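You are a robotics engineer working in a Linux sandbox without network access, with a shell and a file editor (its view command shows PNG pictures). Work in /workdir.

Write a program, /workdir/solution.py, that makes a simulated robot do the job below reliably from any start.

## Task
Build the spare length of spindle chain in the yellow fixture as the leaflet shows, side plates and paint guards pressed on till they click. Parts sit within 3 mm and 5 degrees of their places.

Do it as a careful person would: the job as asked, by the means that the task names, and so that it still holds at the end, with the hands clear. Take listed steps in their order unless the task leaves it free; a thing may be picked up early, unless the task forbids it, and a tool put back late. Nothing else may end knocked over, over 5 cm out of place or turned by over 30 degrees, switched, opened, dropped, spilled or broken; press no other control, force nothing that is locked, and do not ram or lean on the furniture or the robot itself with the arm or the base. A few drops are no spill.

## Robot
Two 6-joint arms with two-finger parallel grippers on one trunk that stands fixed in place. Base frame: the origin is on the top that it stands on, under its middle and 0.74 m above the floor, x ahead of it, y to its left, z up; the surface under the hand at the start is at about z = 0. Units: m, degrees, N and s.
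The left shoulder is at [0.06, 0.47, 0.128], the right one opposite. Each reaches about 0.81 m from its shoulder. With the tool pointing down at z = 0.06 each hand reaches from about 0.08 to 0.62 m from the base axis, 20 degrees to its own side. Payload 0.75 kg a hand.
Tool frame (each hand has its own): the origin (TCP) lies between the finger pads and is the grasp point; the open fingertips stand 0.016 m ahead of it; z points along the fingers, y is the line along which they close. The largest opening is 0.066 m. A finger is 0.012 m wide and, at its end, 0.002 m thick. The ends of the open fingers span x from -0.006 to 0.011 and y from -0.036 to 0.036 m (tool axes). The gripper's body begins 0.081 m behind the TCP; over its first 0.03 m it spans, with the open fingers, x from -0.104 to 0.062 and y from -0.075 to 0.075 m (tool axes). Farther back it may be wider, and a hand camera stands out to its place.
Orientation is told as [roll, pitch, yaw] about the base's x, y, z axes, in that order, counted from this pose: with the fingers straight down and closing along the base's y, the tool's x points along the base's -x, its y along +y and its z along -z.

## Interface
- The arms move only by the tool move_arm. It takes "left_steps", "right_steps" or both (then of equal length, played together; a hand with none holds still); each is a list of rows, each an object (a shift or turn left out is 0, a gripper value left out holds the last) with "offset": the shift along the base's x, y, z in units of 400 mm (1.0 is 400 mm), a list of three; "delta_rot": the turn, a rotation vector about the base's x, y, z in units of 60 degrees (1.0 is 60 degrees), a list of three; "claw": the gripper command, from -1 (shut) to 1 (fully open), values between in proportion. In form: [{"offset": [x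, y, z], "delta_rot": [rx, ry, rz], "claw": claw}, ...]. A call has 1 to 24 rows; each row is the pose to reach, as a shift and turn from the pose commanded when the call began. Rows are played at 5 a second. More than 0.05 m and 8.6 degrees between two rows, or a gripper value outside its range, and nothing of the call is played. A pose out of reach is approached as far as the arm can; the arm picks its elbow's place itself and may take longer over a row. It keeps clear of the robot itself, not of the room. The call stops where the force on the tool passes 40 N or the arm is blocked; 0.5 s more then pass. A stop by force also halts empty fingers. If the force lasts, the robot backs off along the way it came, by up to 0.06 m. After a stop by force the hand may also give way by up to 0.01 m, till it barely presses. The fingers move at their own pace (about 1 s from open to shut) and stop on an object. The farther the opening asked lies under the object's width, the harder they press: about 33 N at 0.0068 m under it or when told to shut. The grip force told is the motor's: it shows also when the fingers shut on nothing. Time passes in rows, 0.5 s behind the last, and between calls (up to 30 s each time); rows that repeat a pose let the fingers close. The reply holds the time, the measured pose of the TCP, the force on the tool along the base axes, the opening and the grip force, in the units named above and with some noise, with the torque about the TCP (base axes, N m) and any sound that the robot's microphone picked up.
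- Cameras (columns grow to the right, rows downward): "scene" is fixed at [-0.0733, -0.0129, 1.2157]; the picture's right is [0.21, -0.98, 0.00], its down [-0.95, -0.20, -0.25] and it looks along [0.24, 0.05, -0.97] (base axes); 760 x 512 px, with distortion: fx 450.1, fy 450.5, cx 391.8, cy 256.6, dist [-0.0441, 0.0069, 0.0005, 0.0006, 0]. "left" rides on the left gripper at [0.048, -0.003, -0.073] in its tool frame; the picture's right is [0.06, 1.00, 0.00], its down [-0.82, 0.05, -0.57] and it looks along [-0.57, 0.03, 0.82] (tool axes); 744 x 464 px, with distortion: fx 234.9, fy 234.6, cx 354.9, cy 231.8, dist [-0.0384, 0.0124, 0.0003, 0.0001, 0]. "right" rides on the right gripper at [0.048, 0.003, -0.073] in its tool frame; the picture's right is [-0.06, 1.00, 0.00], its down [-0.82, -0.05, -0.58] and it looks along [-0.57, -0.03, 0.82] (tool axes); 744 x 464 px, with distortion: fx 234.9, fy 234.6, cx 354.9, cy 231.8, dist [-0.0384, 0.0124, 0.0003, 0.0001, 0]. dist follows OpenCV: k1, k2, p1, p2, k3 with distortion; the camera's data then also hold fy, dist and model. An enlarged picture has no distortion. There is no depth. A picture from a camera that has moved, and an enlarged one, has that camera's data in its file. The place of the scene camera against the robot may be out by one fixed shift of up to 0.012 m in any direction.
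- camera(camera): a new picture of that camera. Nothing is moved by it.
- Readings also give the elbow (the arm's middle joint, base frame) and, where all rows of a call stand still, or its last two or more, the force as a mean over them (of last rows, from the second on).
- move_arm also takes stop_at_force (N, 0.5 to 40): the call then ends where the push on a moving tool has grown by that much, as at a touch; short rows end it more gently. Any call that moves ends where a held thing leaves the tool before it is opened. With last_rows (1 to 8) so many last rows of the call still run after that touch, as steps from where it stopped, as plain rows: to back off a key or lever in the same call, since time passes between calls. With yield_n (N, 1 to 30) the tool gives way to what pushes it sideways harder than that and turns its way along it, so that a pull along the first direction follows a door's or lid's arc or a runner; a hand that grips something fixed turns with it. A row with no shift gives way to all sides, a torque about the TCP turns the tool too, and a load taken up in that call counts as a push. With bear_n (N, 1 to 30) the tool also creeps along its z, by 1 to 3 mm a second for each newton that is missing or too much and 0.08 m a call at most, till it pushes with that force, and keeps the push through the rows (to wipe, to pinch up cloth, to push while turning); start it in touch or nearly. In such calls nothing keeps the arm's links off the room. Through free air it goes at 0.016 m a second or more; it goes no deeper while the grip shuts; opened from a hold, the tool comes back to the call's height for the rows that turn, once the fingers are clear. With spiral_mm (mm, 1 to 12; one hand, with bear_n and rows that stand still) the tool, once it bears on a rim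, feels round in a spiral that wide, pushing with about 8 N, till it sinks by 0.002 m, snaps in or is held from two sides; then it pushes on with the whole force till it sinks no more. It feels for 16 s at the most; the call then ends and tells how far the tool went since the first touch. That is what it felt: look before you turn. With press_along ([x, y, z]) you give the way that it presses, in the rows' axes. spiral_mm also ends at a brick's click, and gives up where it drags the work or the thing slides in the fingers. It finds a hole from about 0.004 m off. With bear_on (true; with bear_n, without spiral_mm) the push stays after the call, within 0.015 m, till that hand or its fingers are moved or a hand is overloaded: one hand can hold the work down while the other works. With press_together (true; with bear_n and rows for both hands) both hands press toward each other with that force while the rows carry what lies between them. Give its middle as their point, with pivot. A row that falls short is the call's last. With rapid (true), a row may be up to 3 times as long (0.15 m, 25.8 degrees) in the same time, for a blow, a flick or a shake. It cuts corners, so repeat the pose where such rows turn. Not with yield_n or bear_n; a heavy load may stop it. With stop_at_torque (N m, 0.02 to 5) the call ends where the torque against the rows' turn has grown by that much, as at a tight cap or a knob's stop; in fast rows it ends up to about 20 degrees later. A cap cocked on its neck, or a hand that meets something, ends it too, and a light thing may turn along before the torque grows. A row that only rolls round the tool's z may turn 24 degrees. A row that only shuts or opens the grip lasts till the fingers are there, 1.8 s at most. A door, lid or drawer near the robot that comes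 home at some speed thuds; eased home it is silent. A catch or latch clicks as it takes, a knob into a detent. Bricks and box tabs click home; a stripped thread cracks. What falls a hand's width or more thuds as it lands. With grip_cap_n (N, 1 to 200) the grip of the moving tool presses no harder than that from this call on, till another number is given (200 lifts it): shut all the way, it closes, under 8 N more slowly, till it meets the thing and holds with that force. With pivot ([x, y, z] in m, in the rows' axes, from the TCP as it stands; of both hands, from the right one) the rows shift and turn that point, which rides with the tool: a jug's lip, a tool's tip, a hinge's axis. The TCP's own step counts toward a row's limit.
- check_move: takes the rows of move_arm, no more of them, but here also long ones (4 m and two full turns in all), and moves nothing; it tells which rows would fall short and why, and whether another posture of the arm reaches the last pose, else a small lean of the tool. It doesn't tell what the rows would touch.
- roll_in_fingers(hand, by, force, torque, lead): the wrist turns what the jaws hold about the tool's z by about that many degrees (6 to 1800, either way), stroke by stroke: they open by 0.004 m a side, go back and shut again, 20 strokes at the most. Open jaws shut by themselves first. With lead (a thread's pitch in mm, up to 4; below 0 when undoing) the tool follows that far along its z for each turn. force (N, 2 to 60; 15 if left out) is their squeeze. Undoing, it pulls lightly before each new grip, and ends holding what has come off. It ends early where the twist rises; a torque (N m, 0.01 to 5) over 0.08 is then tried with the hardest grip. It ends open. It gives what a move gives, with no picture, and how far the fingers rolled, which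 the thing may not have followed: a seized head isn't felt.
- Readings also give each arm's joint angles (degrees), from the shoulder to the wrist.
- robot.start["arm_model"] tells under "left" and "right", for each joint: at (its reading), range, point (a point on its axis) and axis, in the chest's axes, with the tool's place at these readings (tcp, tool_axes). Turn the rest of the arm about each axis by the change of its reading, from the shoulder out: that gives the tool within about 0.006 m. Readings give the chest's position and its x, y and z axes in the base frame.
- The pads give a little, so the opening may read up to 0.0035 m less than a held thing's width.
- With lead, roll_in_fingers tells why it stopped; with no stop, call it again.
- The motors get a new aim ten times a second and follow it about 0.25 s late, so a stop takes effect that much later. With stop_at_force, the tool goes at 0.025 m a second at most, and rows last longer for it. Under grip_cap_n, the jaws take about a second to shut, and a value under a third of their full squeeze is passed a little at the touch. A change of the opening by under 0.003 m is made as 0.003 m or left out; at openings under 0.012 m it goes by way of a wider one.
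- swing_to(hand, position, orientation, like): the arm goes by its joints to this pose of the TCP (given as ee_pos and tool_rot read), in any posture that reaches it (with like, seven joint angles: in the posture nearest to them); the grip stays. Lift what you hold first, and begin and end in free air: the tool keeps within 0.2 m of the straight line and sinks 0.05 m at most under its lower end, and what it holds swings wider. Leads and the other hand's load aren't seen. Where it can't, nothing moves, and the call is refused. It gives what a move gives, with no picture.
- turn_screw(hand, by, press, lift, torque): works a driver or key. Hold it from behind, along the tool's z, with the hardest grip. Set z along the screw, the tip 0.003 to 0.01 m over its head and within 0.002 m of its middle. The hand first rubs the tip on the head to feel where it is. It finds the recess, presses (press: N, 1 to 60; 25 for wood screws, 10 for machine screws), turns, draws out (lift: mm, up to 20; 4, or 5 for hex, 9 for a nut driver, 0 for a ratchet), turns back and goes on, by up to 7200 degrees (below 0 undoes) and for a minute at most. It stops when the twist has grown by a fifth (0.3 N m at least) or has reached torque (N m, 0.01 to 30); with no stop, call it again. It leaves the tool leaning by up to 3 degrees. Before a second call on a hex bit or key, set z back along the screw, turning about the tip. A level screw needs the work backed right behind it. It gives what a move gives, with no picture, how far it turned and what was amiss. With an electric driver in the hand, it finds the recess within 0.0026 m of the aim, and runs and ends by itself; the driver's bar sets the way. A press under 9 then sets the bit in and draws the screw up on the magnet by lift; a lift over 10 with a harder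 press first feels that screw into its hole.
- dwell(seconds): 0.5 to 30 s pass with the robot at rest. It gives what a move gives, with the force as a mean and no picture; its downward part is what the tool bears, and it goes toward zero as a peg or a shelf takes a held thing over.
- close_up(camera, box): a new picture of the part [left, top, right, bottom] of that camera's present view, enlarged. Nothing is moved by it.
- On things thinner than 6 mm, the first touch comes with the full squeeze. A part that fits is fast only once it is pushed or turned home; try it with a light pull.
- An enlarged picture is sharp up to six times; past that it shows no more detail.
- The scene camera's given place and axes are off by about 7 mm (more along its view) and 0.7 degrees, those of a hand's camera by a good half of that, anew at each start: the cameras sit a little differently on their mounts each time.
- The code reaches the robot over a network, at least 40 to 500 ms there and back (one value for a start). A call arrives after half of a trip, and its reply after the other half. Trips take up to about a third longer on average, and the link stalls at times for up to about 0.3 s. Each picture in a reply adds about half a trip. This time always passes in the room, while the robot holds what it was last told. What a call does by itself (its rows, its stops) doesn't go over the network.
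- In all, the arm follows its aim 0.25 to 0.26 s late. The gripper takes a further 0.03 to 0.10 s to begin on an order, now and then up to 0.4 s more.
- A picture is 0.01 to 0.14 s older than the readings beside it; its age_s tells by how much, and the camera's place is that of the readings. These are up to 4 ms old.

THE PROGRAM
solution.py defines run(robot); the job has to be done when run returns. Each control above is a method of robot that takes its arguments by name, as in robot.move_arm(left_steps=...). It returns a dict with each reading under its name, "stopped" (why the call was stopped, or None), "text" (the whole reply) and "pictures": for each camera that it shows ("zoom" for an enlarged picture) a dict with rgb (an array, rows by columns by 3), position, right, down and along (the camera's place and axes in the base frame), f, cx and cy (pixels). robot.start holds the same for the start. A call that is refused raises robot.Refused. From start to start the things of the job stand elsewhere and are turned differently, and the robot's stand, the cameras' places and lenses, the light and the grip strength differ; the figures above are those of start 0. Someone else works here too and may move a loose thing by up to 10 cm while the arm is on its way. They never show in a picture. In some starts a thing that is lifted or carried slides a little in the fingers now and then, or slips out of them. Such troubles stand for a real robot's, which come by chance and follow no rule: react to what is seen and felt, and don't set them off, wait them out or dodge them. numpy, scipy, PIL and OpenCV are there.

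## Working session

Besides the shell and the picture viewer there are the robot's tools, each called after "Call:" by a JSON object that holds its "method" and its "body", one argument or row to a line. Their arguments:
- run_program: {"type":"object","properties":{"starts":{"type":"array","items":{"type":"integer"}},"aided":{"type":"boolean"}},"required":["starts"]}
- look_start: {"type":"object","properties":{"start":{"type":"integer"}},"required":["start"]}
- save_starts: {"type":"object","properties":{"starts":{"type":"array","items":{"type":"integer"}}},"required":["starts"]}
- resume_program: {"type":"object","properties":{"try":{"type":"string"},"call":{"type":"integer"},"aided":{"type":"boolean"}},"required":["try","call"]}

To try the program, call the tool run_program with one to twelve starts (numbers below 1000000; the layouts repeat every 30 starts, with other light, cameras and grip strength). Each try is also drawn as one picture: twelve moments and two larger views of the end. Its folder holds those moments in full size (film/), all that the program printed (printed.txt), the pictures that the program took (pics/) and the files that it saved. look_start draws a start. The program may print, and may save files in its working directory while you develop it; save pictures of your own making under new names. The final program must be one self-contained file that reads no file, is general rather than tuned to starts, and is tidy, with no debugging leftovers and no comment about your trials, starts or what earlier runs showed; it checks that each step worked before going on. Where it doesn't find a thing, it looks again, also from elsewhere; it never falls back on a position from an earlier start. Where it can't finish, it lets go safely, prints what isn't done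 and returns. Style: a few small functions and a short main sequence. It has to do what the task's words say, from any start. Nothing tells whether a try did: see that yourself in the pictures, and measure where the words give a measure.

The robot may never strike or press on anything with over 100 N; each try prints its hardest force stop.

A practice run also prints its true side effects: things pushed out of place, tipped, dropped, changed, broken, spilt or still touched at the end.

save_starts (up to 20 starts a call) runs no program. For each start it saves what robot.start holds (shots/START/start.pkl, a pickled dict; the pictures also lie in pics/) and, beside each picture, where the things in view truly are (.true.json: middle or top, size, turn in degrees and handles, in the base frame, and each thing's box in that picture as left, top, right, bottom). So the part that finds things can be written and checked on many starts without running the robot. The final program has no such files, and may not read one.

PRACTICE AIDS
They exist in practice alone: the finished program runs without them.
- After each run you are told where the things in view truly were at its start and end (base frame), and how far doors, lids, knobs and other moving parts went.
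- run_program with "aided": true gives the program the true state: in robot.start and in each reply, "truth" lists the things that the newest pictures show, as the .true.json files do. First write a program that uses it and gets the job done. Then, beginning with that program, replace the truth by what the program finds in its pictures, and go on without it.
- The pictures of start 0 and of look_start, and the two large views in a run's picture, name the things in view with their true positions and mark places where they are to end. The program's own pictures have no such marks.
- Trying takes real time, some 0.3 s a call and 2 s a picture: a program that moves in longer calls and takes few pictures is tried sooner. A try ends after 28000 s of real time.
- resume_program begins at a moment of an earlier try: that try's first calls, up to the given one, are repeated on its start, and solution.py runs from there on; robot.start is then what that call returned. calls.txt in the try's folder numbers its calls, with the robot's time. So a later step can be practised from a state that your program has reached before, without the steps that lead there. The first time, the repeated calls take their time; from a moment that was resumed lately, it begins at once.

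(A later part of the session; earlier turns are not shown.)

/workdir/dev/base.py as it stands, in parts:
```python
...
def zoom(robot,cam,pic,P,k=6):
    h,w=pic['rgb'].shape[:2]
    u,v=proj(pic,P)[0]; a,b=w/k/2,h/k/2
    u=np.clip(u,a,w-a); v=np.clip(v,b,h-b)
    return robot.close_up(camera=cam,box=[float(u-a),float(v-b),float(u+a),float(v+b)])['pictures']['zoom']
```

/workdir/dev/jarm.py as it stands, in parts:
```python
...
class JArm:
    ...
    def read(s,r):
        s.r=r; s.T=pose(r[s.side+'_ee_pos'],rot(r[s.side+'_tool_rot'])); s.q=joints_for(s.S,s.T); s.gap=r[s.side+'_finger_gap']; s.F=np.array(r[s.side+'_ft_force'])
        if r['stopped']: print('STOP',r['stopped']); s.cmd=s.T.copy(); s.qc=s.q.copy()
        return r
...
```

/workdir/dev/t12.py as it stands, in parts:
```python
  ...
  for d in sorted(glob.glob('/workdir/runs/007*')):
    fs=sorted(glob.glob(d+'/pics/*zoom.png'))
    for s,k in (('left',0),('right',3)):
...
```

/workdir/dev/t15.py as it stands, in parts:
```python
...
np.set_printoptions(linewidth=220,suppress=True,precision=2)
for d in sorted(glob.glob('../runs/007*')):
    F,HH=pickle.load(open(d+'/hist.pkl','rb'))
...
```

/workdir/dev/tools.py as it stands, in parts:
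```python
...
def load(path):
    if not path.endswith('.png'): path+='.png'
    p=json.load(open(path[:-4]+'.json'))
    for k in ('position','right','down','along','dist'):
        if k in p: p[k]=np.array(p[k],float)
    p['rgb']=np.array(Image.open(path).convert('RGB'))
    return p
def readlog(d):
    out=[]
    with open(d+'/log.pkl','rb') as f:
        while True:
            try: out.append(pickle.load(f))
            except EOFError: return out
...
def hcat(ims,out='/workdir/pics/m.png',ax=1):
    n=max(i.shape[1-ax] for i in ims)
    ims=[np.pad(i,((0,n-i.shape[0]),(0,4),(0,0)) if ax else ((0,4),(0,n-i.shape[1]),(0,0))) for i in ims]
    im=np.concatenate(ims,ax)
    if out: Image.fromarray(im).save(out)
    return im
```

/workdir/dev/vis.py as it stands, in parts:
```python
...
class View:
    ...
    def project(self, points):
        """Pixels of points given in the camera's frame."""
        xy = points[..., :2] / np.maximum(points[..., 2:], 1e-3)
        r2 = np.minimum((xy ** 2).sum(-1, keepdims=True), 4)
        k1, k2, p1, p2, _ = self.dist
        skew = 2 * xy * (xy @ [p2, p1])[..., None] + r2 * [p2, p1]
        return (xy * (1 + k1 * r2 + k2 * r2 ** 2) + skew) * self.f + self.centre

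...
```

View /workdir/pics/m.png

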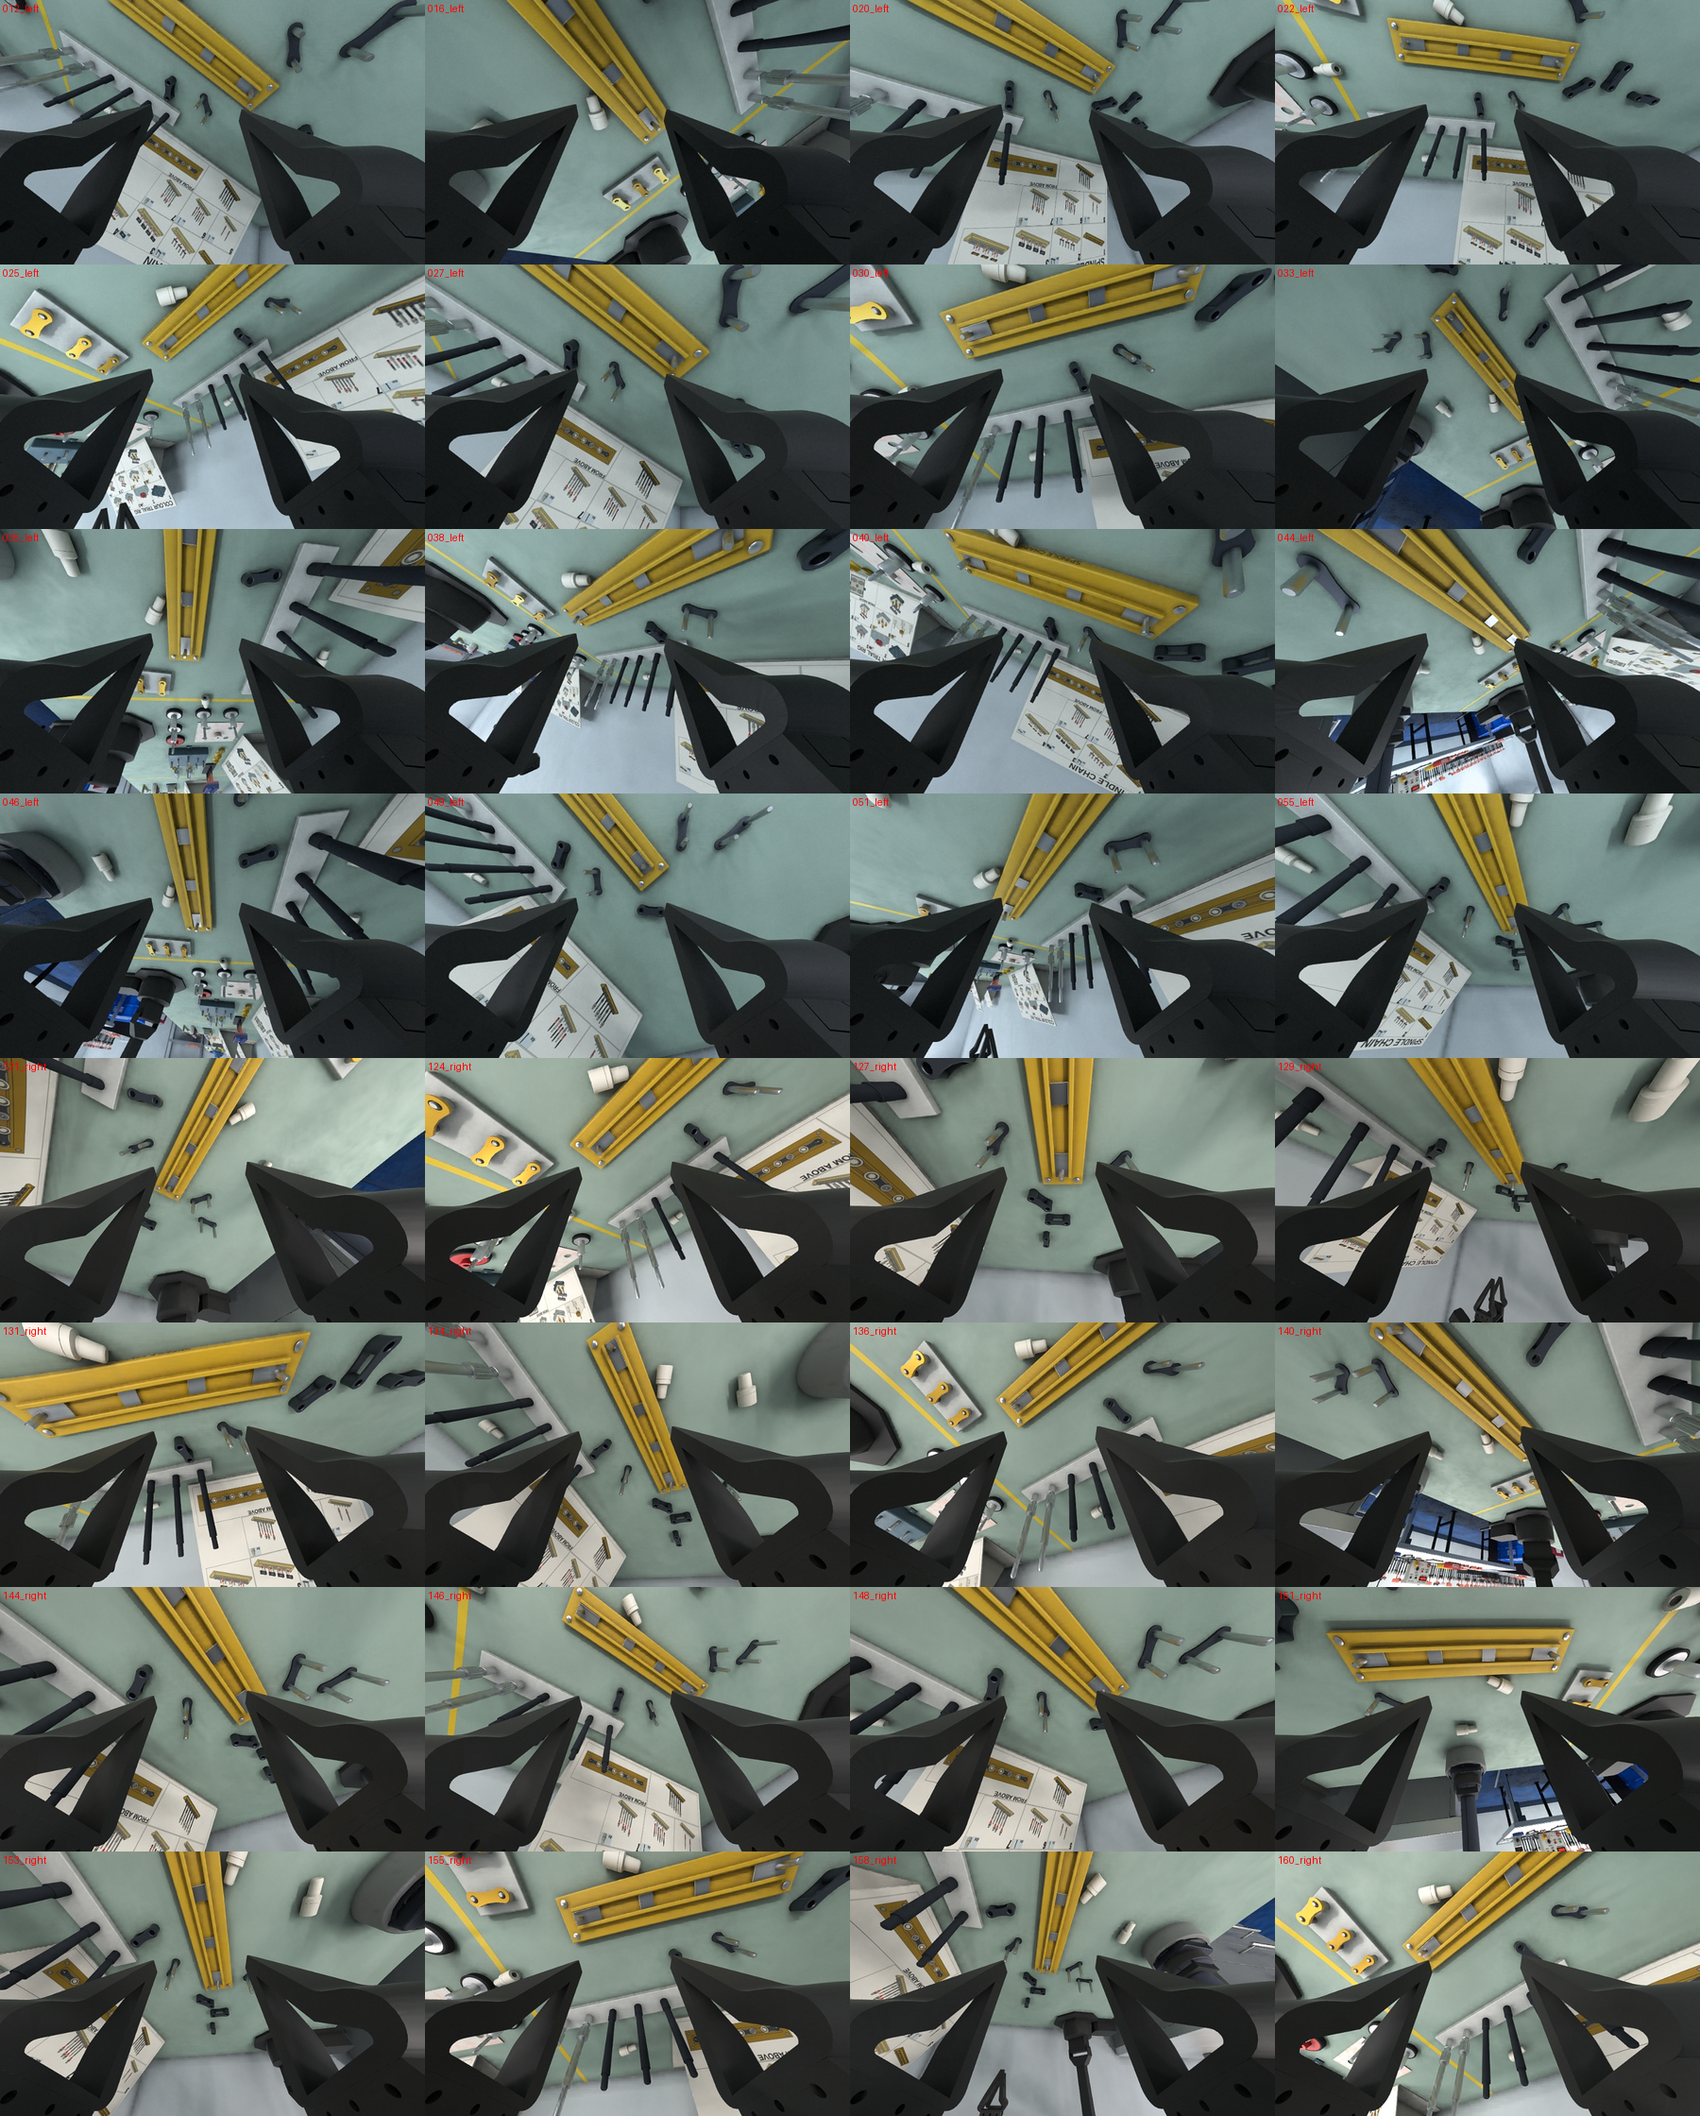

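```bash
mkdir -p /workdir/src && cd /workdir/src && cat > a_geo.py <<'EOF'
"""Builds the spare length of spindle chain in the yellow fixture.

Parts are found by laying models of them on the hand cameras' pictures. The same pictures
show how far each arm's readings are out. Every part is looked at before it is taken,
measured in the fingers before it is set in, and checked when it sits."""
import cv2
import numpy as np
from scipy.ndimage import gaussian_filter1d
from scipy.spatial import ConvexHull
from scipy.spatial.transform import Rotation

MM, DEG = 0.001, np.pi / 180
X, Y, Z = np.eye(3)
inv, norm = np.linalg.inv, np.linalg.norm


class Trouble(Exception):
    """A step did not work out."""


# ---------------------------------------------------------------- poses and shapes

def pose(place=(0, 0, 0), turn=(0, 0, 0)):
    """4x4 poses from places and rotation vectors, one or many."""
    R = Rotation.from_rotvec(np.reshape(turn, (-1, 3))).as_matrix().reshape(np.shape(turn) + (3,))
    T = np.zeros(np.broadcast_shapes(R.shape[:-2], np.shape(place)[:-1]) + (4, 4))
    T[..., :3, :3], T[..., :3, 3], T[..., 3, 3] = R, place, 1
    return T


def twist(T):
    """Places and rotation vectors of poses, six numbers each."""
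    turn = Rotation.from_matrix(T[..., :3, :3].reshape(-1, 3, 3)).as_rotvec()
    return np.concatenate([T[..., :3, 3], turn.reshape(T.shape[:-2] + (3,))], -1)


def apply(T, points):
    return np.asarray(points) @ T[:3, :3].T + T[:3, 3]


def unit(v):
    return v / (norm(v, axis=-1, keepdims=True) + 1e-12)


def spins(count, whole=360):
    return pose(turn=np.outer(np.arange(count) * whole / count * DEG, Z))


# How a surface differs from its surroundings in log red, green and blue.
DARK, LIGHT, YELLOW, GREY, CHROME = (-.4, -.4, -.2), (.5, .2, .3), (.6, .4, -1), (-.6, -.4, 1), (0, 0, 0)


class Solid:
    """A convex piece of a thing, given by points in mm; without a tone it only hides what is behind it."""

    def __init__(self, points, tone=None):
        self.points = np.asarray(points, float) * MM
        hull = ConvexHull(self.points)
        self.tone, self.faces = tone, hull.equations
        self.planes = np.unique(hull.equations.round(7), axis=0)
        face, corner = np.nonzero(hull.neighbors > np.arange(len(hull.simplices))[:, None])
        self.sides = np.c_[face, hull.neighbors[face, corner]]
        self.ends = self.points[np.c_[hull.simplices[face, (corner + 1) % 3], hull.simplices[face, (corner + 2) % 3]]]
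        self.middle = self.points.mean(0)
        self.radius = norm(self.points - self.middle, axis=1).max()

    def at(self, T):
        return Solid(apply(T, self.points) / MM, self.tone)

    def edges(self, eye):
        """End points of the edges that form the outline as seen from the eye."""
        return self.ends[(self.faces @ np.r_[eye, 1] > 0)[self.sides].sum(1) == 1]

    def hides(self, points, eye, margin=2e-5):
        hidden = np.zeros(len(points), bool)
        near = norm(np.cross(unit(points - eye), self.middle - eye), axis=1) < self.radius + margin
        at_point = points[near] @ self.planes[:, :3].T + self.planes[:, 3] - margin
        rise = self.planes @ np.r_[eye, 1] - margin - at_point
        t = -at_point / np.where(abs(rise) < 1e-12, 1e-12, rise)
        enter = np.where(rise < -1e-12, t, 0).max(1, initial=0)
        leave = np.where(rise >= -1e-12, t, 1).min(1, initial=1)
        hidden[near] = enter <= leave
        return hidden


def rings(profile, at=(0, 0)):
    """Points of a turned piece, from (radius, height) pairs."""
    return [(at[0] + r * np.cos(a), at[1] + r * np.sin(a), z) for r, z in profile for a in np.arange(24) * 15 * DEG]


def lathe(profile, tone, at=(0, 0)):
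    return Solid(rings(profile, at), tone)


def disc(radius, height, tone, at=(0, 0)):
    return lathe([(radius, height + 0.04), (radius, height + 0.08)], tone, at)


def block(xs, ys, zs, tone, round_by=0.0):
    corners = np.array([(x, y, z) for x in xs for y in ys for z in zs], float)
    out = np.sign(corners - corners.mean(0))
    ways = unit(np.array([(i, j, k) for i in (0, 1) for j in (0, 1) for k in (0, 1)][1:], float))
    return Solid(np.concatenate([corners + round_by * out * (way - 1) for way in ways]), tone)


def link_plate(low, high, tone):
    def half(s):
        return rings([(8, low), (8, high)], (s * 17.5, 0)) + [(s * 5, y, z) for y in (-5.5, 5.5) for z in (low, high)]
    return [Solid(half(-1), tone), Solid(half(1), tone), block((-5, 5), (-5.5, 5.5), (low, high), tone)]
EOF
cat > c_see.py <<'EOF'
from b_parts import *
# ---------------------------------------------------------------- seeing


class View:
    """A picture from a hand's camera."""

    def __init__(self, picture, hand):
        self.hand, self.fingers = hand, finger_solids(hand.gap)
        self.joints = joints_for(hand.shoulder, camera_pose(picture) @ inv(hand.told_mount))
        self.f = np.array([picture['f'], picture.get('fy', picture['f'])])
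        self.centre = np.array([picture['cx'], picture['cy']])
        self.dist = np.asarray(picture.get('dist', np.zeros(5)), float)
        self.size = np.array(picture['rgb'].shape[1::-1])
        self.log = np.log(cv2.GaussianBlur(picture['rgb'].astype(np.float32), (0, 0), 0.7) + 12)

    def camera(self):
        return self.hand.camera(self.joints)

    def project(self, points):
        """Pixels of points given in the camera's frame."""
        xy = points[..., :2] / np.maximum(points[..., 2:], 1e-3)
        r2 = np.minimum((xy ** 2).sum(-1, keepdims=True), 4)
        k1, k2, p1, p2, _ = self.dist
        skew = 2 * xy * (xy @ [p2, p1])[..., None] + r2 * [p2, p1]
        return (xy * (1 + k1 * r2 + k2 * r2 ** 2) + skew) * self.f + self.centre

    def shows(self, points):
        """Which points of the camera's frame lie in the picture and clear of the fingers."""
        pixels, mount = self.project(points), self.hand.mount()
        seen = ((pixels >= 2) & (pixels < self.size - 3)).all(-1) & (points[:, 2] > 0.02)
        for solid in self.fingers:
            seen[seen] = ~solid.hides(apply(mount, points[seen]), mount[:3, 3], 0.7 * MM)
        return seen

    def colours(self, pixels):
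        return cv2.remap(self.log, pixels.astype(np.float32), None, cv2.INTER_LINEAR, borderMode=cv2.BORDER_REPLICATE)


def camera_pose(picture):
    axes = np.c_[picture['right'], picture['down'], picture['along']]
    return pose(picture['position'], Rotation.from_matrix(axes).as_rotvec())


def outline(view, solids, T, cover=(), spacing=6):
    """Visible edge points of solids at T in the camera's frame: points, pixels, normals and tones.

    cover lists what else may hide them, as pairs of solids and their pose in the camera's frame."""
    eye, found = inv(T)[:3, 3], []
    for i, solid in enumerate(solids):
        if solid.tone is not None:
            ends = solid.edges(eye)
            lengths = norm(np.diff(view.project(apply(T, ends)), axis=1)[:, 0], axis=1).clip(1e-6, 1500)
            total = np.r_[0, np.cumsum(lengths)]
            s = np.arange(spacing / 2, total[-1], spacing)
            k = np.searchsorted(total, s) - 1
            way = ends[k, 1] - ends[k, 0]
            points = ends[k, 0] + way * ((s - total[k]) / lengths[k])[:, None]
            out = np.cross(way, points - eye)
            out *= np.sign(((points - solid.middle) * out).sum(1))[:, None]
            found.append(np.c_[points, unit(way), unit(out), np.tile([*solid.tone, i], (len(k), 1))])
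    E = np.concatenate(found)
    E = E[view.shows(apply(T, E[:, :3]))]
    for i, solid in enumerate(solids):
        E = E[~solid.hides(E[:, :3], eye) | (E[:, 12] == i)]
    for others, place in cover:
        back = inv(place)
        for solid in others:
            E = E[~solid.hides(apply(back @ T, E[:, :3]), back[:3, 3])]
    pixels, ahead, beyond = (view.project(apply(T, E[:, :3] + d * 1e-4)) for d in (0, E[:, 3:6], E[:, 6:9]))
    normals = unit(ahead - pixels) @ [[0, 1], [-1, 0]]
    normals *= np.sign((normals * (beyond - pixels)).sum(1))[:, None]
    return E[:, :3], pixels, normals, E[:, 9:12]


def edge_strength(view, pixels, normals, tones, reach):
    """How much each place along the normals looks like the expected edge, from 0 to 1."""
    s = np.arange(-reach, reach + 1)
    line = pixels[:, None] + s[:, None] * normals[:, None]
    across = (normals @ [[0, 1], [-1, 0]])[:, None]
    colour = sum(view.colours(line + k * across) for k in (-2, 0, 2)) / 3
    step = -2.5 * gaussian_filter1d(colour, 1.0, axis=1, order=1)
    contrast = np.where(tones.any(1)[:, None], (step * tones[:, None]).sum(2), 0.6 * norm(step, axis=2))
    contrast = np.maximum(contrast - 0.01, 0)
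    around = np.maximum(cv2.dilate(contrast, np.ones((1, 7), np.uint8)), 1e-6)
    return s, (contrast / around) ** 4 * around / (around + 0.08)


def fit(views, solids, T, spread, reach, cover=(), frame=np.eye(4)):
    """Moves solids from the pose T till their edges lie on those in the pictures.

    spread is the expected error of T along and about the axes of frame, a pose on the solids.
    reach holds the distances within which edges are sought, pass by pass. Returns the pose,
    the share of edge points that were met and the weight of the evidence (6 x 6)."""
    def moved(x):
        return T @ frame @ pose(x[..., :3], x[..., 3:]) @ inv(frame)

    x, prior, eyes = np.zeros(6), np.diag(1 / np.square(spread)), [inv(view.camera()) for view in views]
    for distance in reach:
        lines = []
        for view, eye in zip(views, eyes):
            points, pixels, normals, tones = outline(view, solids, eye @ moved(x), [(s, eye @ at) for s, at in cover])
            if len(points) > 5:
                nudged = view.project(np.array([apply(eye @ M, points) for M in moved(x + 1e-6 * np.eye(6))]))
                scale = view.f[0] / np.median(apply(eye @ moved(x), points)[:, 2])
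                lines.append((((nudged - pixels) * normals).sum(2).T * 1e6,
                              *edge_strength(view, pixels, normals, tones, max(4, int(distance * scale)))))
        if not lines:
            return T, 0.0, 0 * prior
        dx = np.zeros(6)
        for shrink in np.repeat(0.6 * 0.7 ** np.arange(5), 3):
            A, b, met = prior.copy(), -prior @ x, []
            for J, s, strength in lines:
                width = max(1.0, shrink * s[-1])
                w = strength * np.exp(-0.5 * ((s - (J @ dx)[:, None]) / width) ** 2)
                mass = w.sum(1)
                trust = mass / (mass + 0.3) / (6 * width ** 2)
                A += J.T @ (J * trust[:, None])
                b += J.T @ (trust * (w @ s) / (mass + 1e-9))
                met.append(w.max(1))
            dx = np.linalg.solve(A, b)
        x = x + dx
    return moved(x), np.concatenate(met).mean(), A - prior
EOF
cat > b_parts.py <<'EOF'
from a_geo import *
from b_kin import *


def finger_solids(gap):
    """The fingers as they hide things from the hand's camera, in the tool's frame."""
    tip = [(x, y, 16) for x in (-3, 7) for y in (0, 1.6)]
    waist = [(-14, 2.9, -15), (13, 2.9, -15), (-14, 12, -15), (13, 16, -15)]
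    root = [(-25, 4, -70), (-25, 24, -70), (18, 4, -70), (28, 5, -48), (28, 23, -48), (20, 24, -70)]
    return [Solid([(x, s * (gap / 2 / MM + y), z) for x, y, z in points]) for points in (tip + waist, waist + root) for s in (-1, 1)]


FIXTURE_SOLIDS = ([block((-149.3, 149.3), (-29.9, 29.9), (0, 12), YELLOW, 2)]
            + [block((-132.5, 132.5), (s * 8.3, s * 13.3), (10, 18), None, 1.5) for s in (-1, 1)]
            + [block((s * a, s * b), (-8.25, 8.25), (14.95, 15), GREY) for s in (-1, 1) for a, b in ((25.8, 44.2), (95.8, 132.5))]
            + [disc(4.55, 14, GREY, (u, v)) for u in (-139.4, 139.4) for v in (-20.9, 20.9)]
            + [lathe([(3.5, 15.1), (3.5, 33.7), (2.25, 36.2)], CHROME, (u, 0)) for u in (-122.5, 122.5)])
EOF
cat > b_kin.py <<'EOF'
from a_geo import *
# ---------------------------------------------------------------- the arm's build

UPPER, FORE, HAND, CRANK = 0.3059, 0.3, 0.2, 11.31 * DEG
STEPS = [(0, 0, 0), (0, 0, 0), (0.06, 0, 0.3), (0.2, 0, 0), (0.1, 0, 0), (0, 0, 0)]
AXES = np.array([Z, Y, Y, X, Y, X])
FLANGE = pose(HAND * X, 90 * DEG * Y)
DOWN = pose(turn=180 * DEG * Y)
MASSES = [(1, (0.02, 0, 0.2), 0.8), (2, (0.1, 0, 0), 0.32), (3, (0.05, 0, 0), 0.41), (4, (0.045, 0, 0.01), 0.12), (5, (0.11, 0, 0.015), 0.6)]
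SAG = np.array([0, 0.16, 0.17, 0.6, 0.2, 0]) * DEG
FRICTION = np.array([0.24, 0.55, 0.42, 0.14, 0.18, 0.33]) * DEG


def chain(shoulder, q):
    """Poses of the six links and of the tool, for one set of joint angles or many."""
    links = [pose(shoulder)]
    for j in range(6):
        links.append(links[-1] @ pose(STEPS[j], q[..., j, None] * AXES[j]))
    return links[1:] + [links[-1] @ FLANGE]


def joints_for(shoulder, T):
    """Joint angles for tool poses, with the elbow up and the wrist bent down; a straight arm where out of reach."""
    x, y, h = np.moveaxis(T[..., :3, 3] - HAND * T[..., :3, 2] - shoulder, -1, 0)
    waist, far = np.arctan2(y, x), np.sqrt(x * x + y * y + h * h).clip(0.05, UPPER + FORE - 1e-6)
    lift = np.arctan2(np.hypot(x, y), h) - np.arccos((UPPER ** 2 + far ** 2 - FORE ** 2) / (2 * UPPER * far)) - CRANK
    bend = np.pi / 2 + CRANK - np.arccos((UPPER ** 2 + FORE ** 2 - far ** 2) / (2 * UPPER * FORE))
    W = pose(turn=-(lift + bend)[..., None] * Y) @ pose(turn=-waist[..., None] * Z) @ T @ inv(FLANGE)
    return np.stack([waist, lift, bend, np.arctan2(W[..., 1, 0], -W[..., 2, 0]), np.arccos(W[..., 0, 0].clip(-1, 1)),
                     np.arctan2(W[..., 0, 1], W[..., 0, 2])], -1)


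def loads(q):
    """The torque of the arm's own weight on each joint."""
    links, torque = chain(np.zeros(3), q), np.zeros(q.shape)
    for k, middle, mass in MASSES:
        for j in range(1, k + 1):
            lever = (links[k] @ [*middle, 1] - links[j][..., 3])[..., :3]
            torque[..., j] += (np.cross(lever, -9.81 * mass * Z) * (links[j][..., :3, :3] @ AXES[j])).sum(-1)
    return torque
EOF
cat > d_hand.py <<'EOF'
from c_see import *
# ---------------------------------------------------------------- moving an arm

# Expected errors of an arm: joint zeros, give per newton metre, the camera's place and turn on its mount.
ARM_SPREAD = np.r_[np.array([1.5, 1.5, 1.5, 4, 4, 4]) * DEG, np.array([1e-3, .15, .2, 1, 1, 1e-3]) * DEG, [0.1 * MM] * 3, [0.4 * DEG] * 3]


class Hand:
    """One arm. Poses and joint angles are true ones unless they are called read or aimed."""

    def __init__(self, robot, side):
        self.robot, self.side = robot, side
        self.shoulder = np.array([0.06, 0.47 if side == 'left' else -0.47, 0.128])
        self.errors, self.shift, self.lag = np.zeros(18), np.zeros(3), np.zeros(6)
        self.held = self.in_hand = None
        self.note(robot.start)
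        self.aim = self.read
        self.told_mount = inv(chain(self.shoulder, self.read)[-1]) @ camera_pose(robot.start['pictures'][side])

    def note(self, reply):
        turn = Rotation.from_euler('xyz', reply[self.side + '_tool_rot'], degrees=True).as_rotvec()
        self.read = joints_for(self.shoulder, pose(reply[self.side + '_ee_pos'], turn) @ DOWN)
        self.gap, self.reply = reply[self.side + '_finger_gap'], reply

    def true(self, read, errors=None):
        errors = self.errors if errors is None else errors
        return read + errors[..., :6] + errors[..., 6:12] * loads(read)

    def mount(self, errors=None):
        """The camera in the tool's frame; its errors turn it about the fingertips, which it is set by."""
        errors = self.errors if errors is None else errors
        tips = pose(16 * MM * Z)
        return tips @ pose(self.shift + errors[..., 12:15], errors[..., 15:]) @ inv(tips) @ self.told_mount

    def camera(self, read, errors=None):
        return chain(self.shoulder, self.true(read, errors))[-1] @ self.mount(errors)

    def tool(self):
        return chain(self.shoulder, self.true(self.read))[-1]
EOF
cat > /workdir/dev/u.py <<'EOF'
import sys; sys.path.insert(0,'/workdir/src')
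import glob,pickle,json,time
import numpy as np,cv2
from PIL import Image
from tools import load,readlog,hcat
np.set_printoptions(linewidth=220,suppress=True,precision=2)
class Fake:
    def __init__(s,d):
        s.log=readlog(d); s.start=s.log[0][3]
def rgb(view): return np.clip(np.exp(view.log)-12,0,255).astype(np.uint8)
def overlay(M,view,items,k=1,gain=1.0):
    im=cv2.resize(rgb(view),None,fx=k,fy=k,interpolation=cv2.INTER_CUBIC); eye=np.linalg.inv(view.camera())
    if gain!=1: im=(255*(im/255.)**(1/gain)).astype(np.uint8)
    for n,(solids,T) in enumerate(items):
        cover=[(s,eye@t) for j,(s,t) in enumerate(items) if j!=n]
        for p in M.outline(view,solids,eye@T,cover,spacing=5/k)[1]:
            cv2.circle(im,tuple(np.round(((p+.5)*k-.5)*16).astype(int)),9,[(255,0,0),(255,0,255),(0,0,255)][n%3],-1,cv2.LINE_AA,4)
    return im
EOF
cd /workdir/dev && cat > t17.py <<'EOF'
from u import *
import d_hand as M
from d_hand import *
data=pickle.load(open('cal.pkl','rb'))
def calibrate(hands,sights,F,rounds=3):
    f=twist(F)[[0,1,5]]; n=18
    spread=np.r_[[1,1,1],ARM_SPREAD,ARM_SPREAD]
    for _ in range(rounds):
        x=np.r_[f,hands[0].errors,hands[1].errors]; xs=x+np.r_[[np.zeros(len(x))],1e-6*np.eye(len(x))]
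        Fs=pose(xs[:,:3]*[1,1,0],xs[:,:3]*Z)
        A=np.diag(1/spread**2); b=-A@np.r_[0,0,0,x[3:]]
        for hand,q,seen,W in sights:
            k=3+n*hands.index(hand)
            r=twist(inv(seen)@inv(hand.camera(q,xs[:,k:k+n]))@Fs); J=(r[1:]-r[0]).T*1e6
            w=W/(1+r[0]@W@r[0]/12)
            A+=J.T@w@J; b-=J.T@w@r[0]
        x=x+np.linalg.solve(A,b); f=x[:3]; hands[0].errors,hands[1].errors=x[3:21],x[21:]
    return pose(f*[1,1,0],f*Z)
FLOOR=np.diag(np.r_[[.3*MM]*3,[.1*DEG]*3]**2)
out={}
for d in sorted(glob.glob('../runs/007*')):
    rb=Fake(d); hands=[Hand(rb,s) for s in ('left','right')]; st=d[-7:]; sights=[]; views=[]
    zs=sorted(glob.glob(d+'/pics/*zoom.png'))
    for h,zf in zip(hands,(zs[0],zs[3])):
        h.gap=0.066; v=View(load(zf),h); v.fingers=[]
        tips=[Solid([(x,s*(33+y),z) for x,y,z in [(x,y,16) for x in (-3,7) for y in (0,1.6)]+[(-14,2.9,-15),(13,2.9,-15),(-14,12,-15),(13,16,-15)]],DARK) for s in (-1,1)]
        T=v.camera()@inv(h.mount())
        Tf,sc,_=fit([v],tips,T,[4*MM]*3+[1e-4]*3,(.009,.004,.002,.001),[([block((-40,40),(-90,90),(-30,-8),None)],T)])
        h.shift=-(inv(T)@Tf)[:3,3]; print(h.side,sc,h.shift*1000)
        for o in data[st,h.side]:
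            v=View(load(o['f']),h); views.append(v)
            T,sc,A=fit([v],FIXTURE_SOLIDS,v.camera()@o['T'],[.02]*3+[.1]*3,(.005,.003))
            if sc>.7: sights.append((h,v.joints,inv(v.camera())@T,inv(inv(A+1e-3*np.eye(6))+FLOOR)))
    F=o['F']
    for it in range(3):
        t=time.time(); F=calibrate(hands,sights,F,5); t=time.time()-t; sights=[]; E=[]
        for v in views:
            T,sc,A=fit([v],FIXTURE_SOLIDS,F,[.005]*3+[.02]*3,(.008,.003))
            if sc>.6: sights.append((v.hand,v.joints,inv(v.camera())@T,inv(inv(A+1e-3*np.eye(6))+FLOOR))); E.append(np.r_[twist(inv(F)@T)/([MM]*3+[DEG]*3),sc])
        print(st,len(E),np.std(E,0),np.mean(E,0)[6],twist(F)[[0,1,5]]*[1000,1000,57.3],round(t,2))
    for h in hands: print('  ',h.errors/np.r_[[DEG]*12,[MM]*3,[DEG]*3])
    out[st]=(F,hands,views)
pickle.dump(out,open('cal2.pkl','wb'))
v=views[3]; a=overlay(M,v,[(FIXTURE_SOLIDS,F)]); g=np.stack(np.meshgrid(np.arange(744),np.arange(464)),-1).reshape(-1,2)
P=np.c_[(g-v.centre)/v.f,np.ones(len(g))]*.3; px=np.round(v.project(P[~v.shows(P)])).astype(int); a[px[:,1],px[:,0],2]=160
hcat([a])
EOF
python3 t17.py
```

```text
left 0.0 [-0. -0.  0.]
right 0.0 [-0. -0.  0.]
_start1 32 [0.74 0.87 0.77 0.4  0.51 0.22 0.03] 0.7943378427387462 [263.56  93.46 -89.92] 0.11
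_start1 32 [0.66 0.86 0.77 0.41 0.53 0.22 0.03] 0.7936083752942985 [263.12  93.15 -89.92] 0.11
_start1 32 [0.66 0.86 0.77 0.41 0.53 0.22 0.03] 0.7934779312902733 [263.08  93.14 -89.91] 0.12
   [-2.29 -0.38  1.21  6.21 -2.96 -0.16  0.   -0.02 -0.1   0.62  0.4   0.    0.21  0.05 -0.02 -0.43  1.43 -0.  ]
   [-0.62  0.84  0.1   1.61 -0.91  2.99  0.   -0.05 -0.16 -0.74 -0.09 -0.   -0.02  0.21  0.02 -1.03  0.16  0.03]
left 0.0 [ 0. -0. -0.]
right 0.0 [-0.  0. -0.]
start12 32 [0.64 0.7  0.67 0.27 0.46 0.25 0.03] 0.8026863952180191 [259.18  -8.39 -90.46] 0.12
start12 32 [0.64 0.66 0.67 0.27 0.47 0.25 0.03] 0.8026806577189304 [258.78  -8.19 -90.42] 0.12
start12 32 [0.64 0.66 0.67 0.27 0.47 0.25 0.03] 0.8027266673628648 [258.76  -8.16 -90.42] 0.12
   [-0.04  0.14  0.33  1.8   0.2   2.51  0.   -0.04 -0.08  0.43  0.27  0.    0.08  0.2   0.03 -1.72  0.75  0.03]
   [-0.59  0.56 -0.21  1.44  0.32 -0.71  0.   -0.01 -0.05 -0.29 -0.05 -0.   -0.02  0.14 -0.   -0.42 -0.08 -0.01]
left 0.0 [-0. -0. -0.]
right 0.0 [-0. -0. -0.]
_start8 32 [0.61 0.39 0.77 0.27 0.37 0.15 0.04] 0.7875537825521699 [262.05 -12.72 -90.27] 0.11
_start8 32 [0.6  0.39 0.77 0.27 0.37 0.15 0.04] 0.7875417311600847 [262.04 -12.66 -90.29] 0.11
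_start8 32 [0.6  0.39 0.76 0.27 0.37 0.15 0.04] 0.7875420218895317 [262.05 -12.65 -90.29] 0.11
   [ 0.16  0.77 -0.66 -1.55 -1.18  0.46  0.   -0.    0.05 -1.6  -1.17 -0.   -0.1  -0.14  0.01  0.53 -0.58  0.  ]
   [-0.17  0.14 -0.15 -0.81 -0.93 -1.9   0.    0.04  0.17 -0.55 -0.5  -0.    0.    0.19 -0.01 -0.65  0.05 -0.02]Traceback (most recent call last):
  File "/workdir/dev/t17.py", line 45, in <module>
    P=np.c_[(g-v.centre)/v.f,np.ones(len(g))]*.3; px=np.round(v.project(P[~v.shows(P)])).astype(int); a[px[:,1],px[:,0],2]=160
                                                                                                      ~^^^^^^^^^^^^^^^^^^^
IndexError: index 464 is out of bounds for axis 0 with size 464
```

View /workdir/pics/m.png

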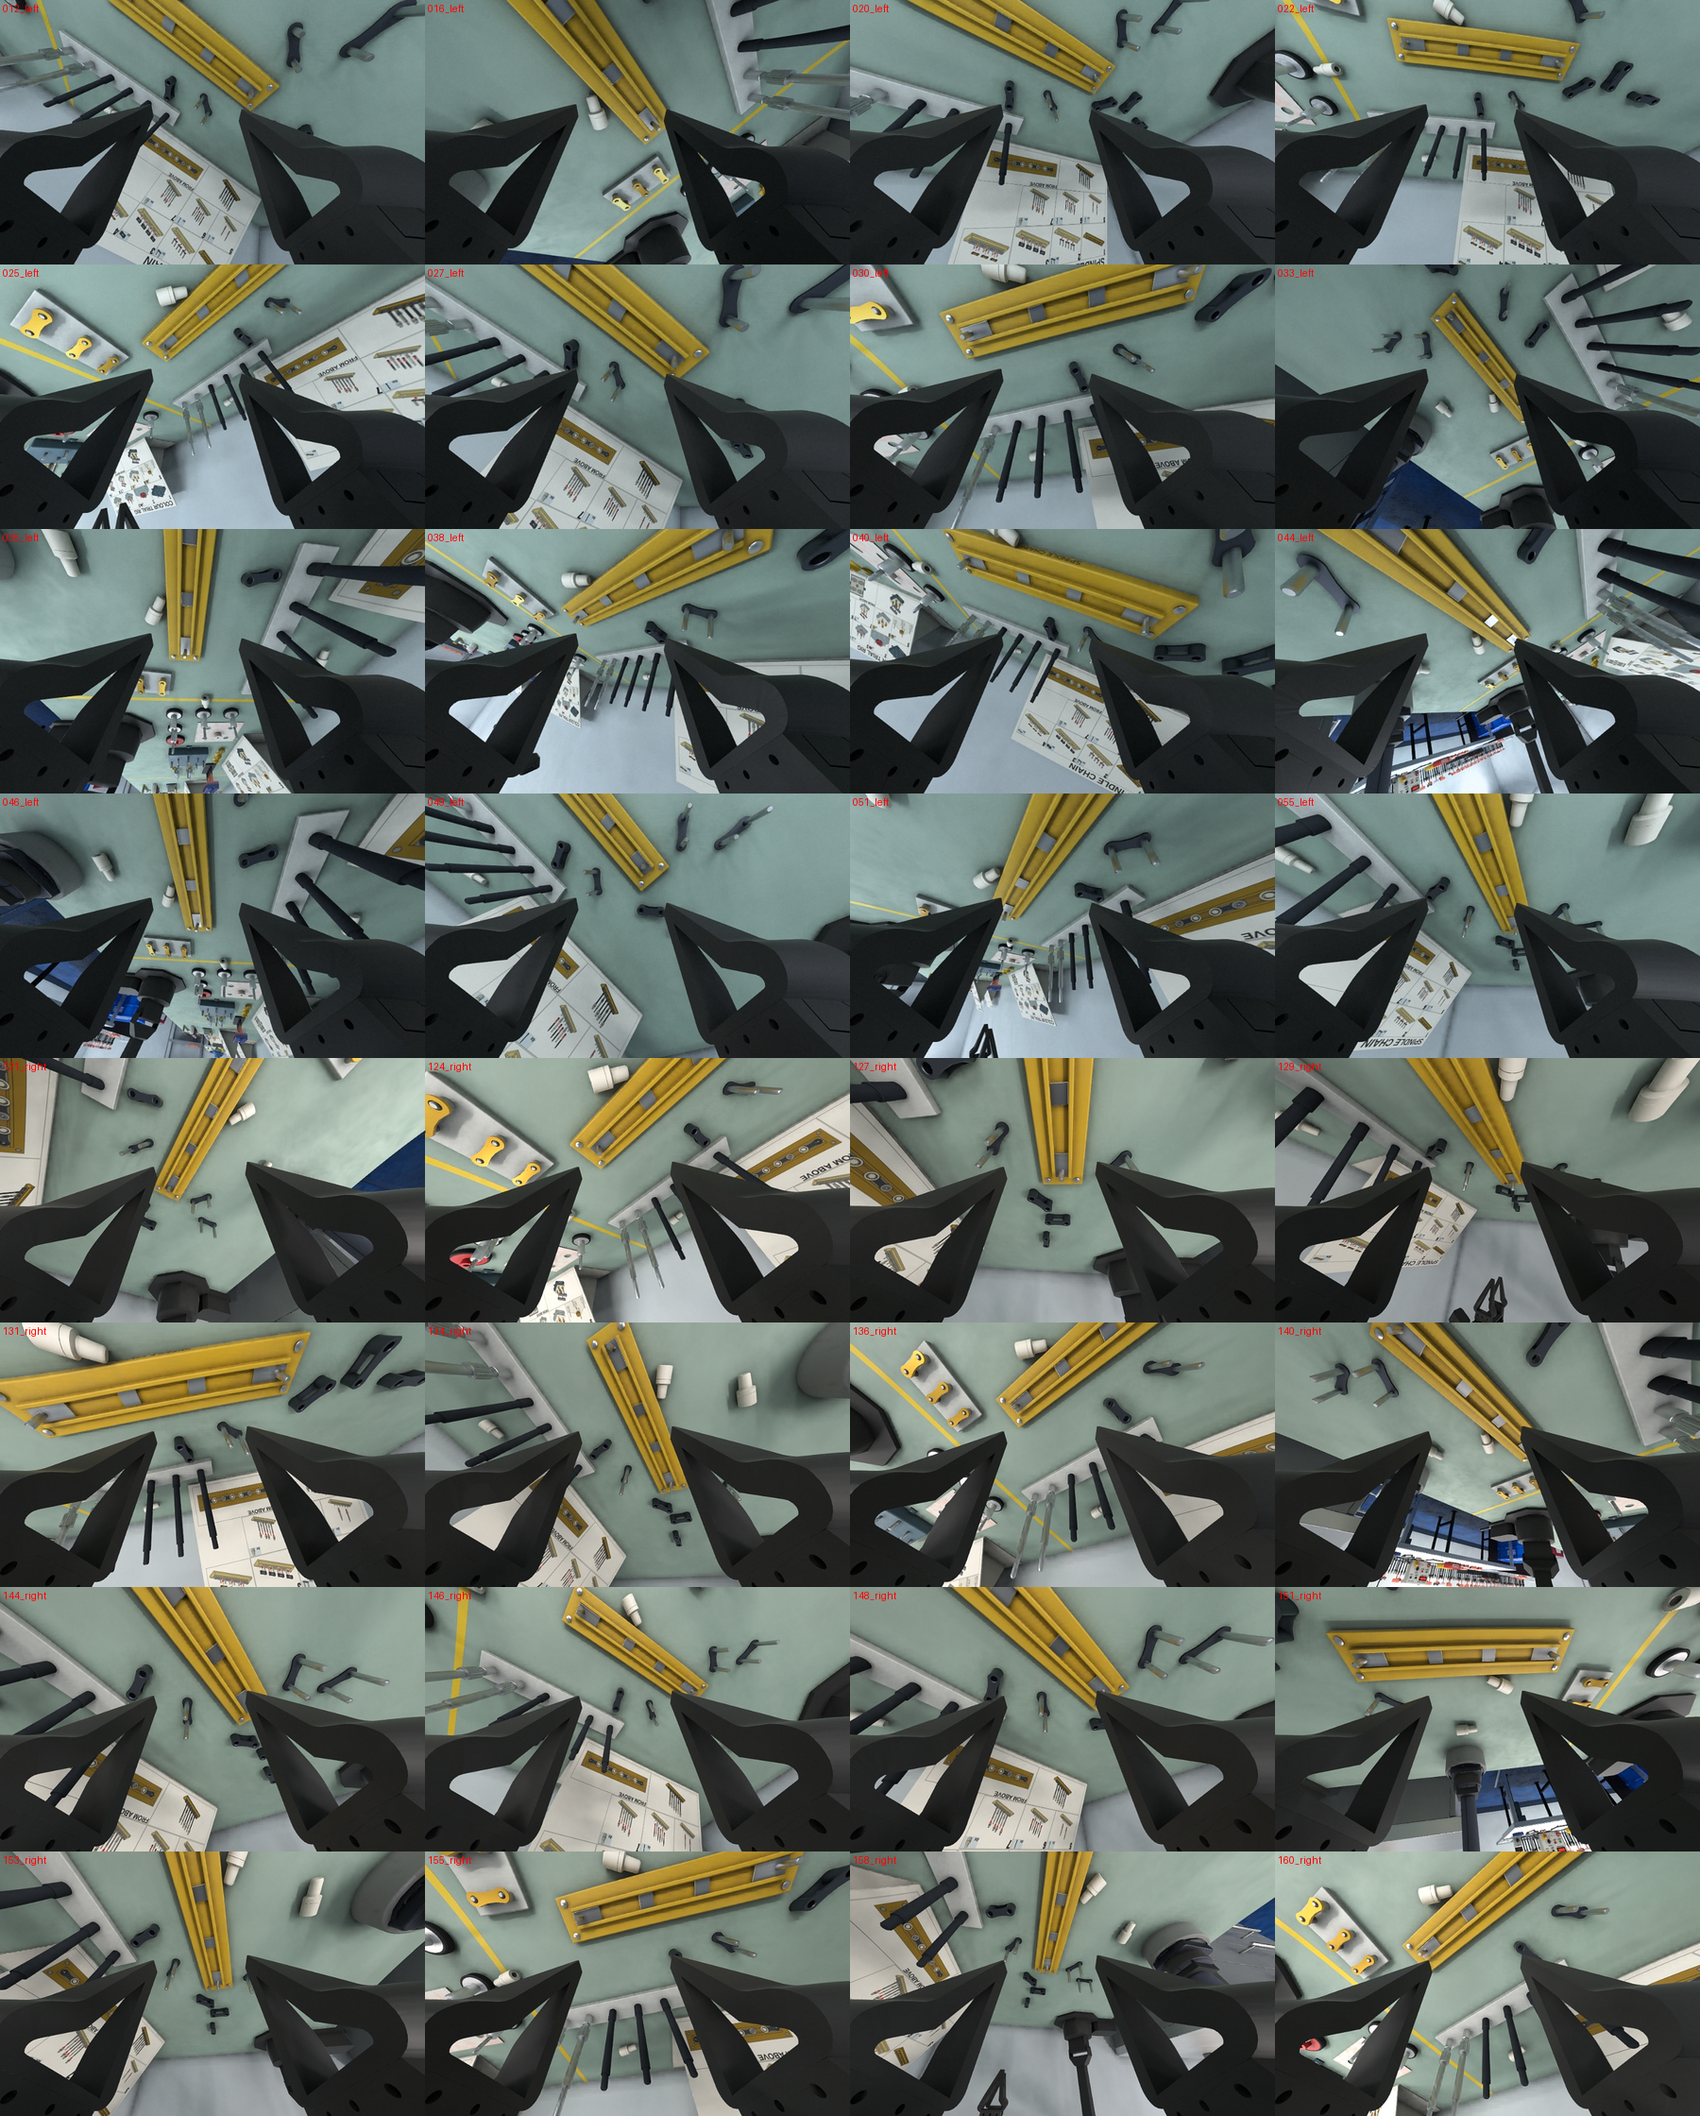

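```bash
cd /workdir/dev && rm -f ../pics/m.png && python3 - <<'EOF'
import re
s=open('../src/b_parts.py').read()
s=s.replace('''    waist = [(-14, 2.9, -15), (13, 2.9, -15), (-14, 12, -15), (13, 16, -15)]''','''    waist = [(-13.7, 2.9, -15), (12.8, 2.9, -15), (-13.7, 12, -15), (12.8, 16, -15)]''')
s=s.replace('''    return [Solid([(x, s * (gap / 2 / MM + y), z) for x, y, z in points]) for points in (tip + waist, waist + root) for s in (-1, 1)]''','''    return [Solid([(x, s * (gap / 2 / MM + y), z) for x, y, z in points], tone)
            for points, tone in ((tip + waist, DARK), (waist + root, None)) for s in (-1, 1)]''')
open('../src/b_parts.py','w').write(s)
s=open('t17.py').read()
s=re.sub(r"        tips=\[Solid.*\n","        tips=finger_solids(.066)\n",s)
s=s.replace(",[([block((-40,40),(-90,90),(-30,-8),None)],T)])",")")
s=s.replace("a[px[:,1],px[:,0],2]=160","a[px[:,1].clip(0,463),px[:,0].clip(0,743),2]=160")
s=s.replace("range(3):\n        t=","range(2):\n        t=")
open('t17.py','w').write(s)
EOF
python3 t17.py
```

```text
left 0.695924626011043 [ 4.65  2.18 -3.45]
right 0.7441765687621148 [-0.79  2.85  1.68]
_start1 32 [0.24 0.39 0.42 0.26 0.16 0.1  0.03] 0.8033992773330644 [262.84  91.22 -90.24] 0.1
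_start1 32 [0.26 0.37 0.41 0.26 0.16 0.1  0.03] 0.8032032415839068 [263.19  90.96 -90.16] 0.11
   [-2.33  1.28 -0.48  6.19 -2.33 -0.07  0.   -0.07  0.01 -0.67 -0.39  0.    0.04 -0.07 -0.    0.31  0.15  0.11]
   [-0.82  0.22  0.02  1.79 -0.81  3.01  0.   -0.03 -0.02 -0.02  0.21  0.    0.04 -0.04  0.01 -0.17  0.31  0.05]
left 0.8072576963579349 [-0.15  3.19 -2.83]
right 0.747410078855279 [-2.31  1.13  0.47]
start12 32 [0.53 0.52 0.63 0.21 0.38 0.13 0.03] 0.8074660586123334 [257.37  -7.41 -90.09] 0.11
start12 32 [0.52 0.5  0.63 0.22 0.39 0.13 0.03] 0.806984443110522 [257.19  -7.47 -90.11] 0.11
   [-0.25  0.59 -0.29  1.85  0.5   1.81  0.   -0.04  0.04 -0.21 -0.22  0.    0.16  0.11  0.04 -0.79  0.7   0.16]
   [-0.47 -0.05  0.09  1.54  0.09 -0.95  0.    0.04 -0.04  0.32  0.33  0.    0.13  0.07  0.01 -0.09  0.63  0.07]
left 0.7270018571277435 [-2.34 -0.43  3.03]
right 0.8710369443705417 [0.08 3.49 0.28]
_start8 32 [0.31 0.33 0.6  0.24 0.25 0.1  0.04] 0.7911416779564912 [262.19 -12.32 -90.24] 0.11
_start8 32 [0.3  0.31 0.59 0.24 0.25 0.1  0.04] 0.7911893388022696 [262.09 -12.41 -90.28] 0.11
   [ 0.21  0.25 -0.74 -1.56 -1.1   0.63  0.    0.02  0.1  -0.32 -0.5   0.    0.01 -0.14 -0.    0.4   0.   -0.09]
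   [-0.17  0.37 -0.43 -0.73 -0.81 -1.85  0.    0.01  0.2  -0.46 -0.36  0.    0.01 -0.12 -0.    0.28  0.   -0.  ]
```

View /workdir/pics/m.png

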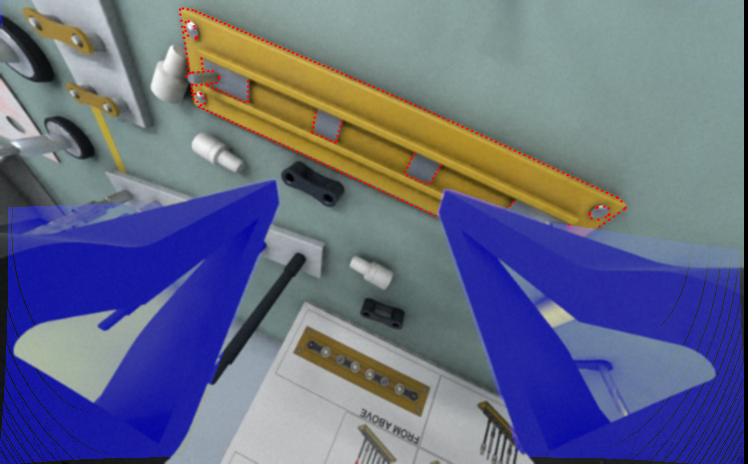

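```bash
cd /workdir/dev && rm -f ../pics/m.png && cat > t18.py <<'EOF'
from u import *
import d_hand as M
from d_hand import *
out=pickle.load(open('cal2.pkl','rb'))
def plan(views,z,xs,ys):
    g=np.stack(np.meshgrid(xs,ys,[z],indexing='ij'),-1)[:,:,0]; L=[]
    for v in views:
        P=apply(inv(v.camera()),g); ok=v.shows(P.reshape(-1,3)).reshape(g.shape[:2])&(norm(P,axis=2)<2.2*(v.camera()[2,3]))
        c=v.colours(v.project(P)); c[~ok]=np.nan; L.append(c)
    return np.nan_to_num(np.exp(np.nanmedian(L,0))-12).clip(0,255).astype(np.uint8)
ims=[]
for st,(F,hands,views) in out.items():
    xs=np.arange(.62,0,-.001); ys=np.arange(.5,-.3,-.001)
    im=plan(views,.005,xs,ys).copy()
    for x in np.arange(0,.62,.05):
        for y in np.arange(-.3,.5,.05): cv2.circle(im,(int(round((.5-y)*1000)),int(round((.62-x)*1000))),1,(255,0,0),-1)
    ims.append(im)
hcat(ims[::2])
EOF
python3 t18.py 2>&1 | grep -v -i warn
```

```text
  return np.nan_to_num(np.exp(np.nanmedian(L,0))-12).clip(0,255).astype(np.uint8)
```

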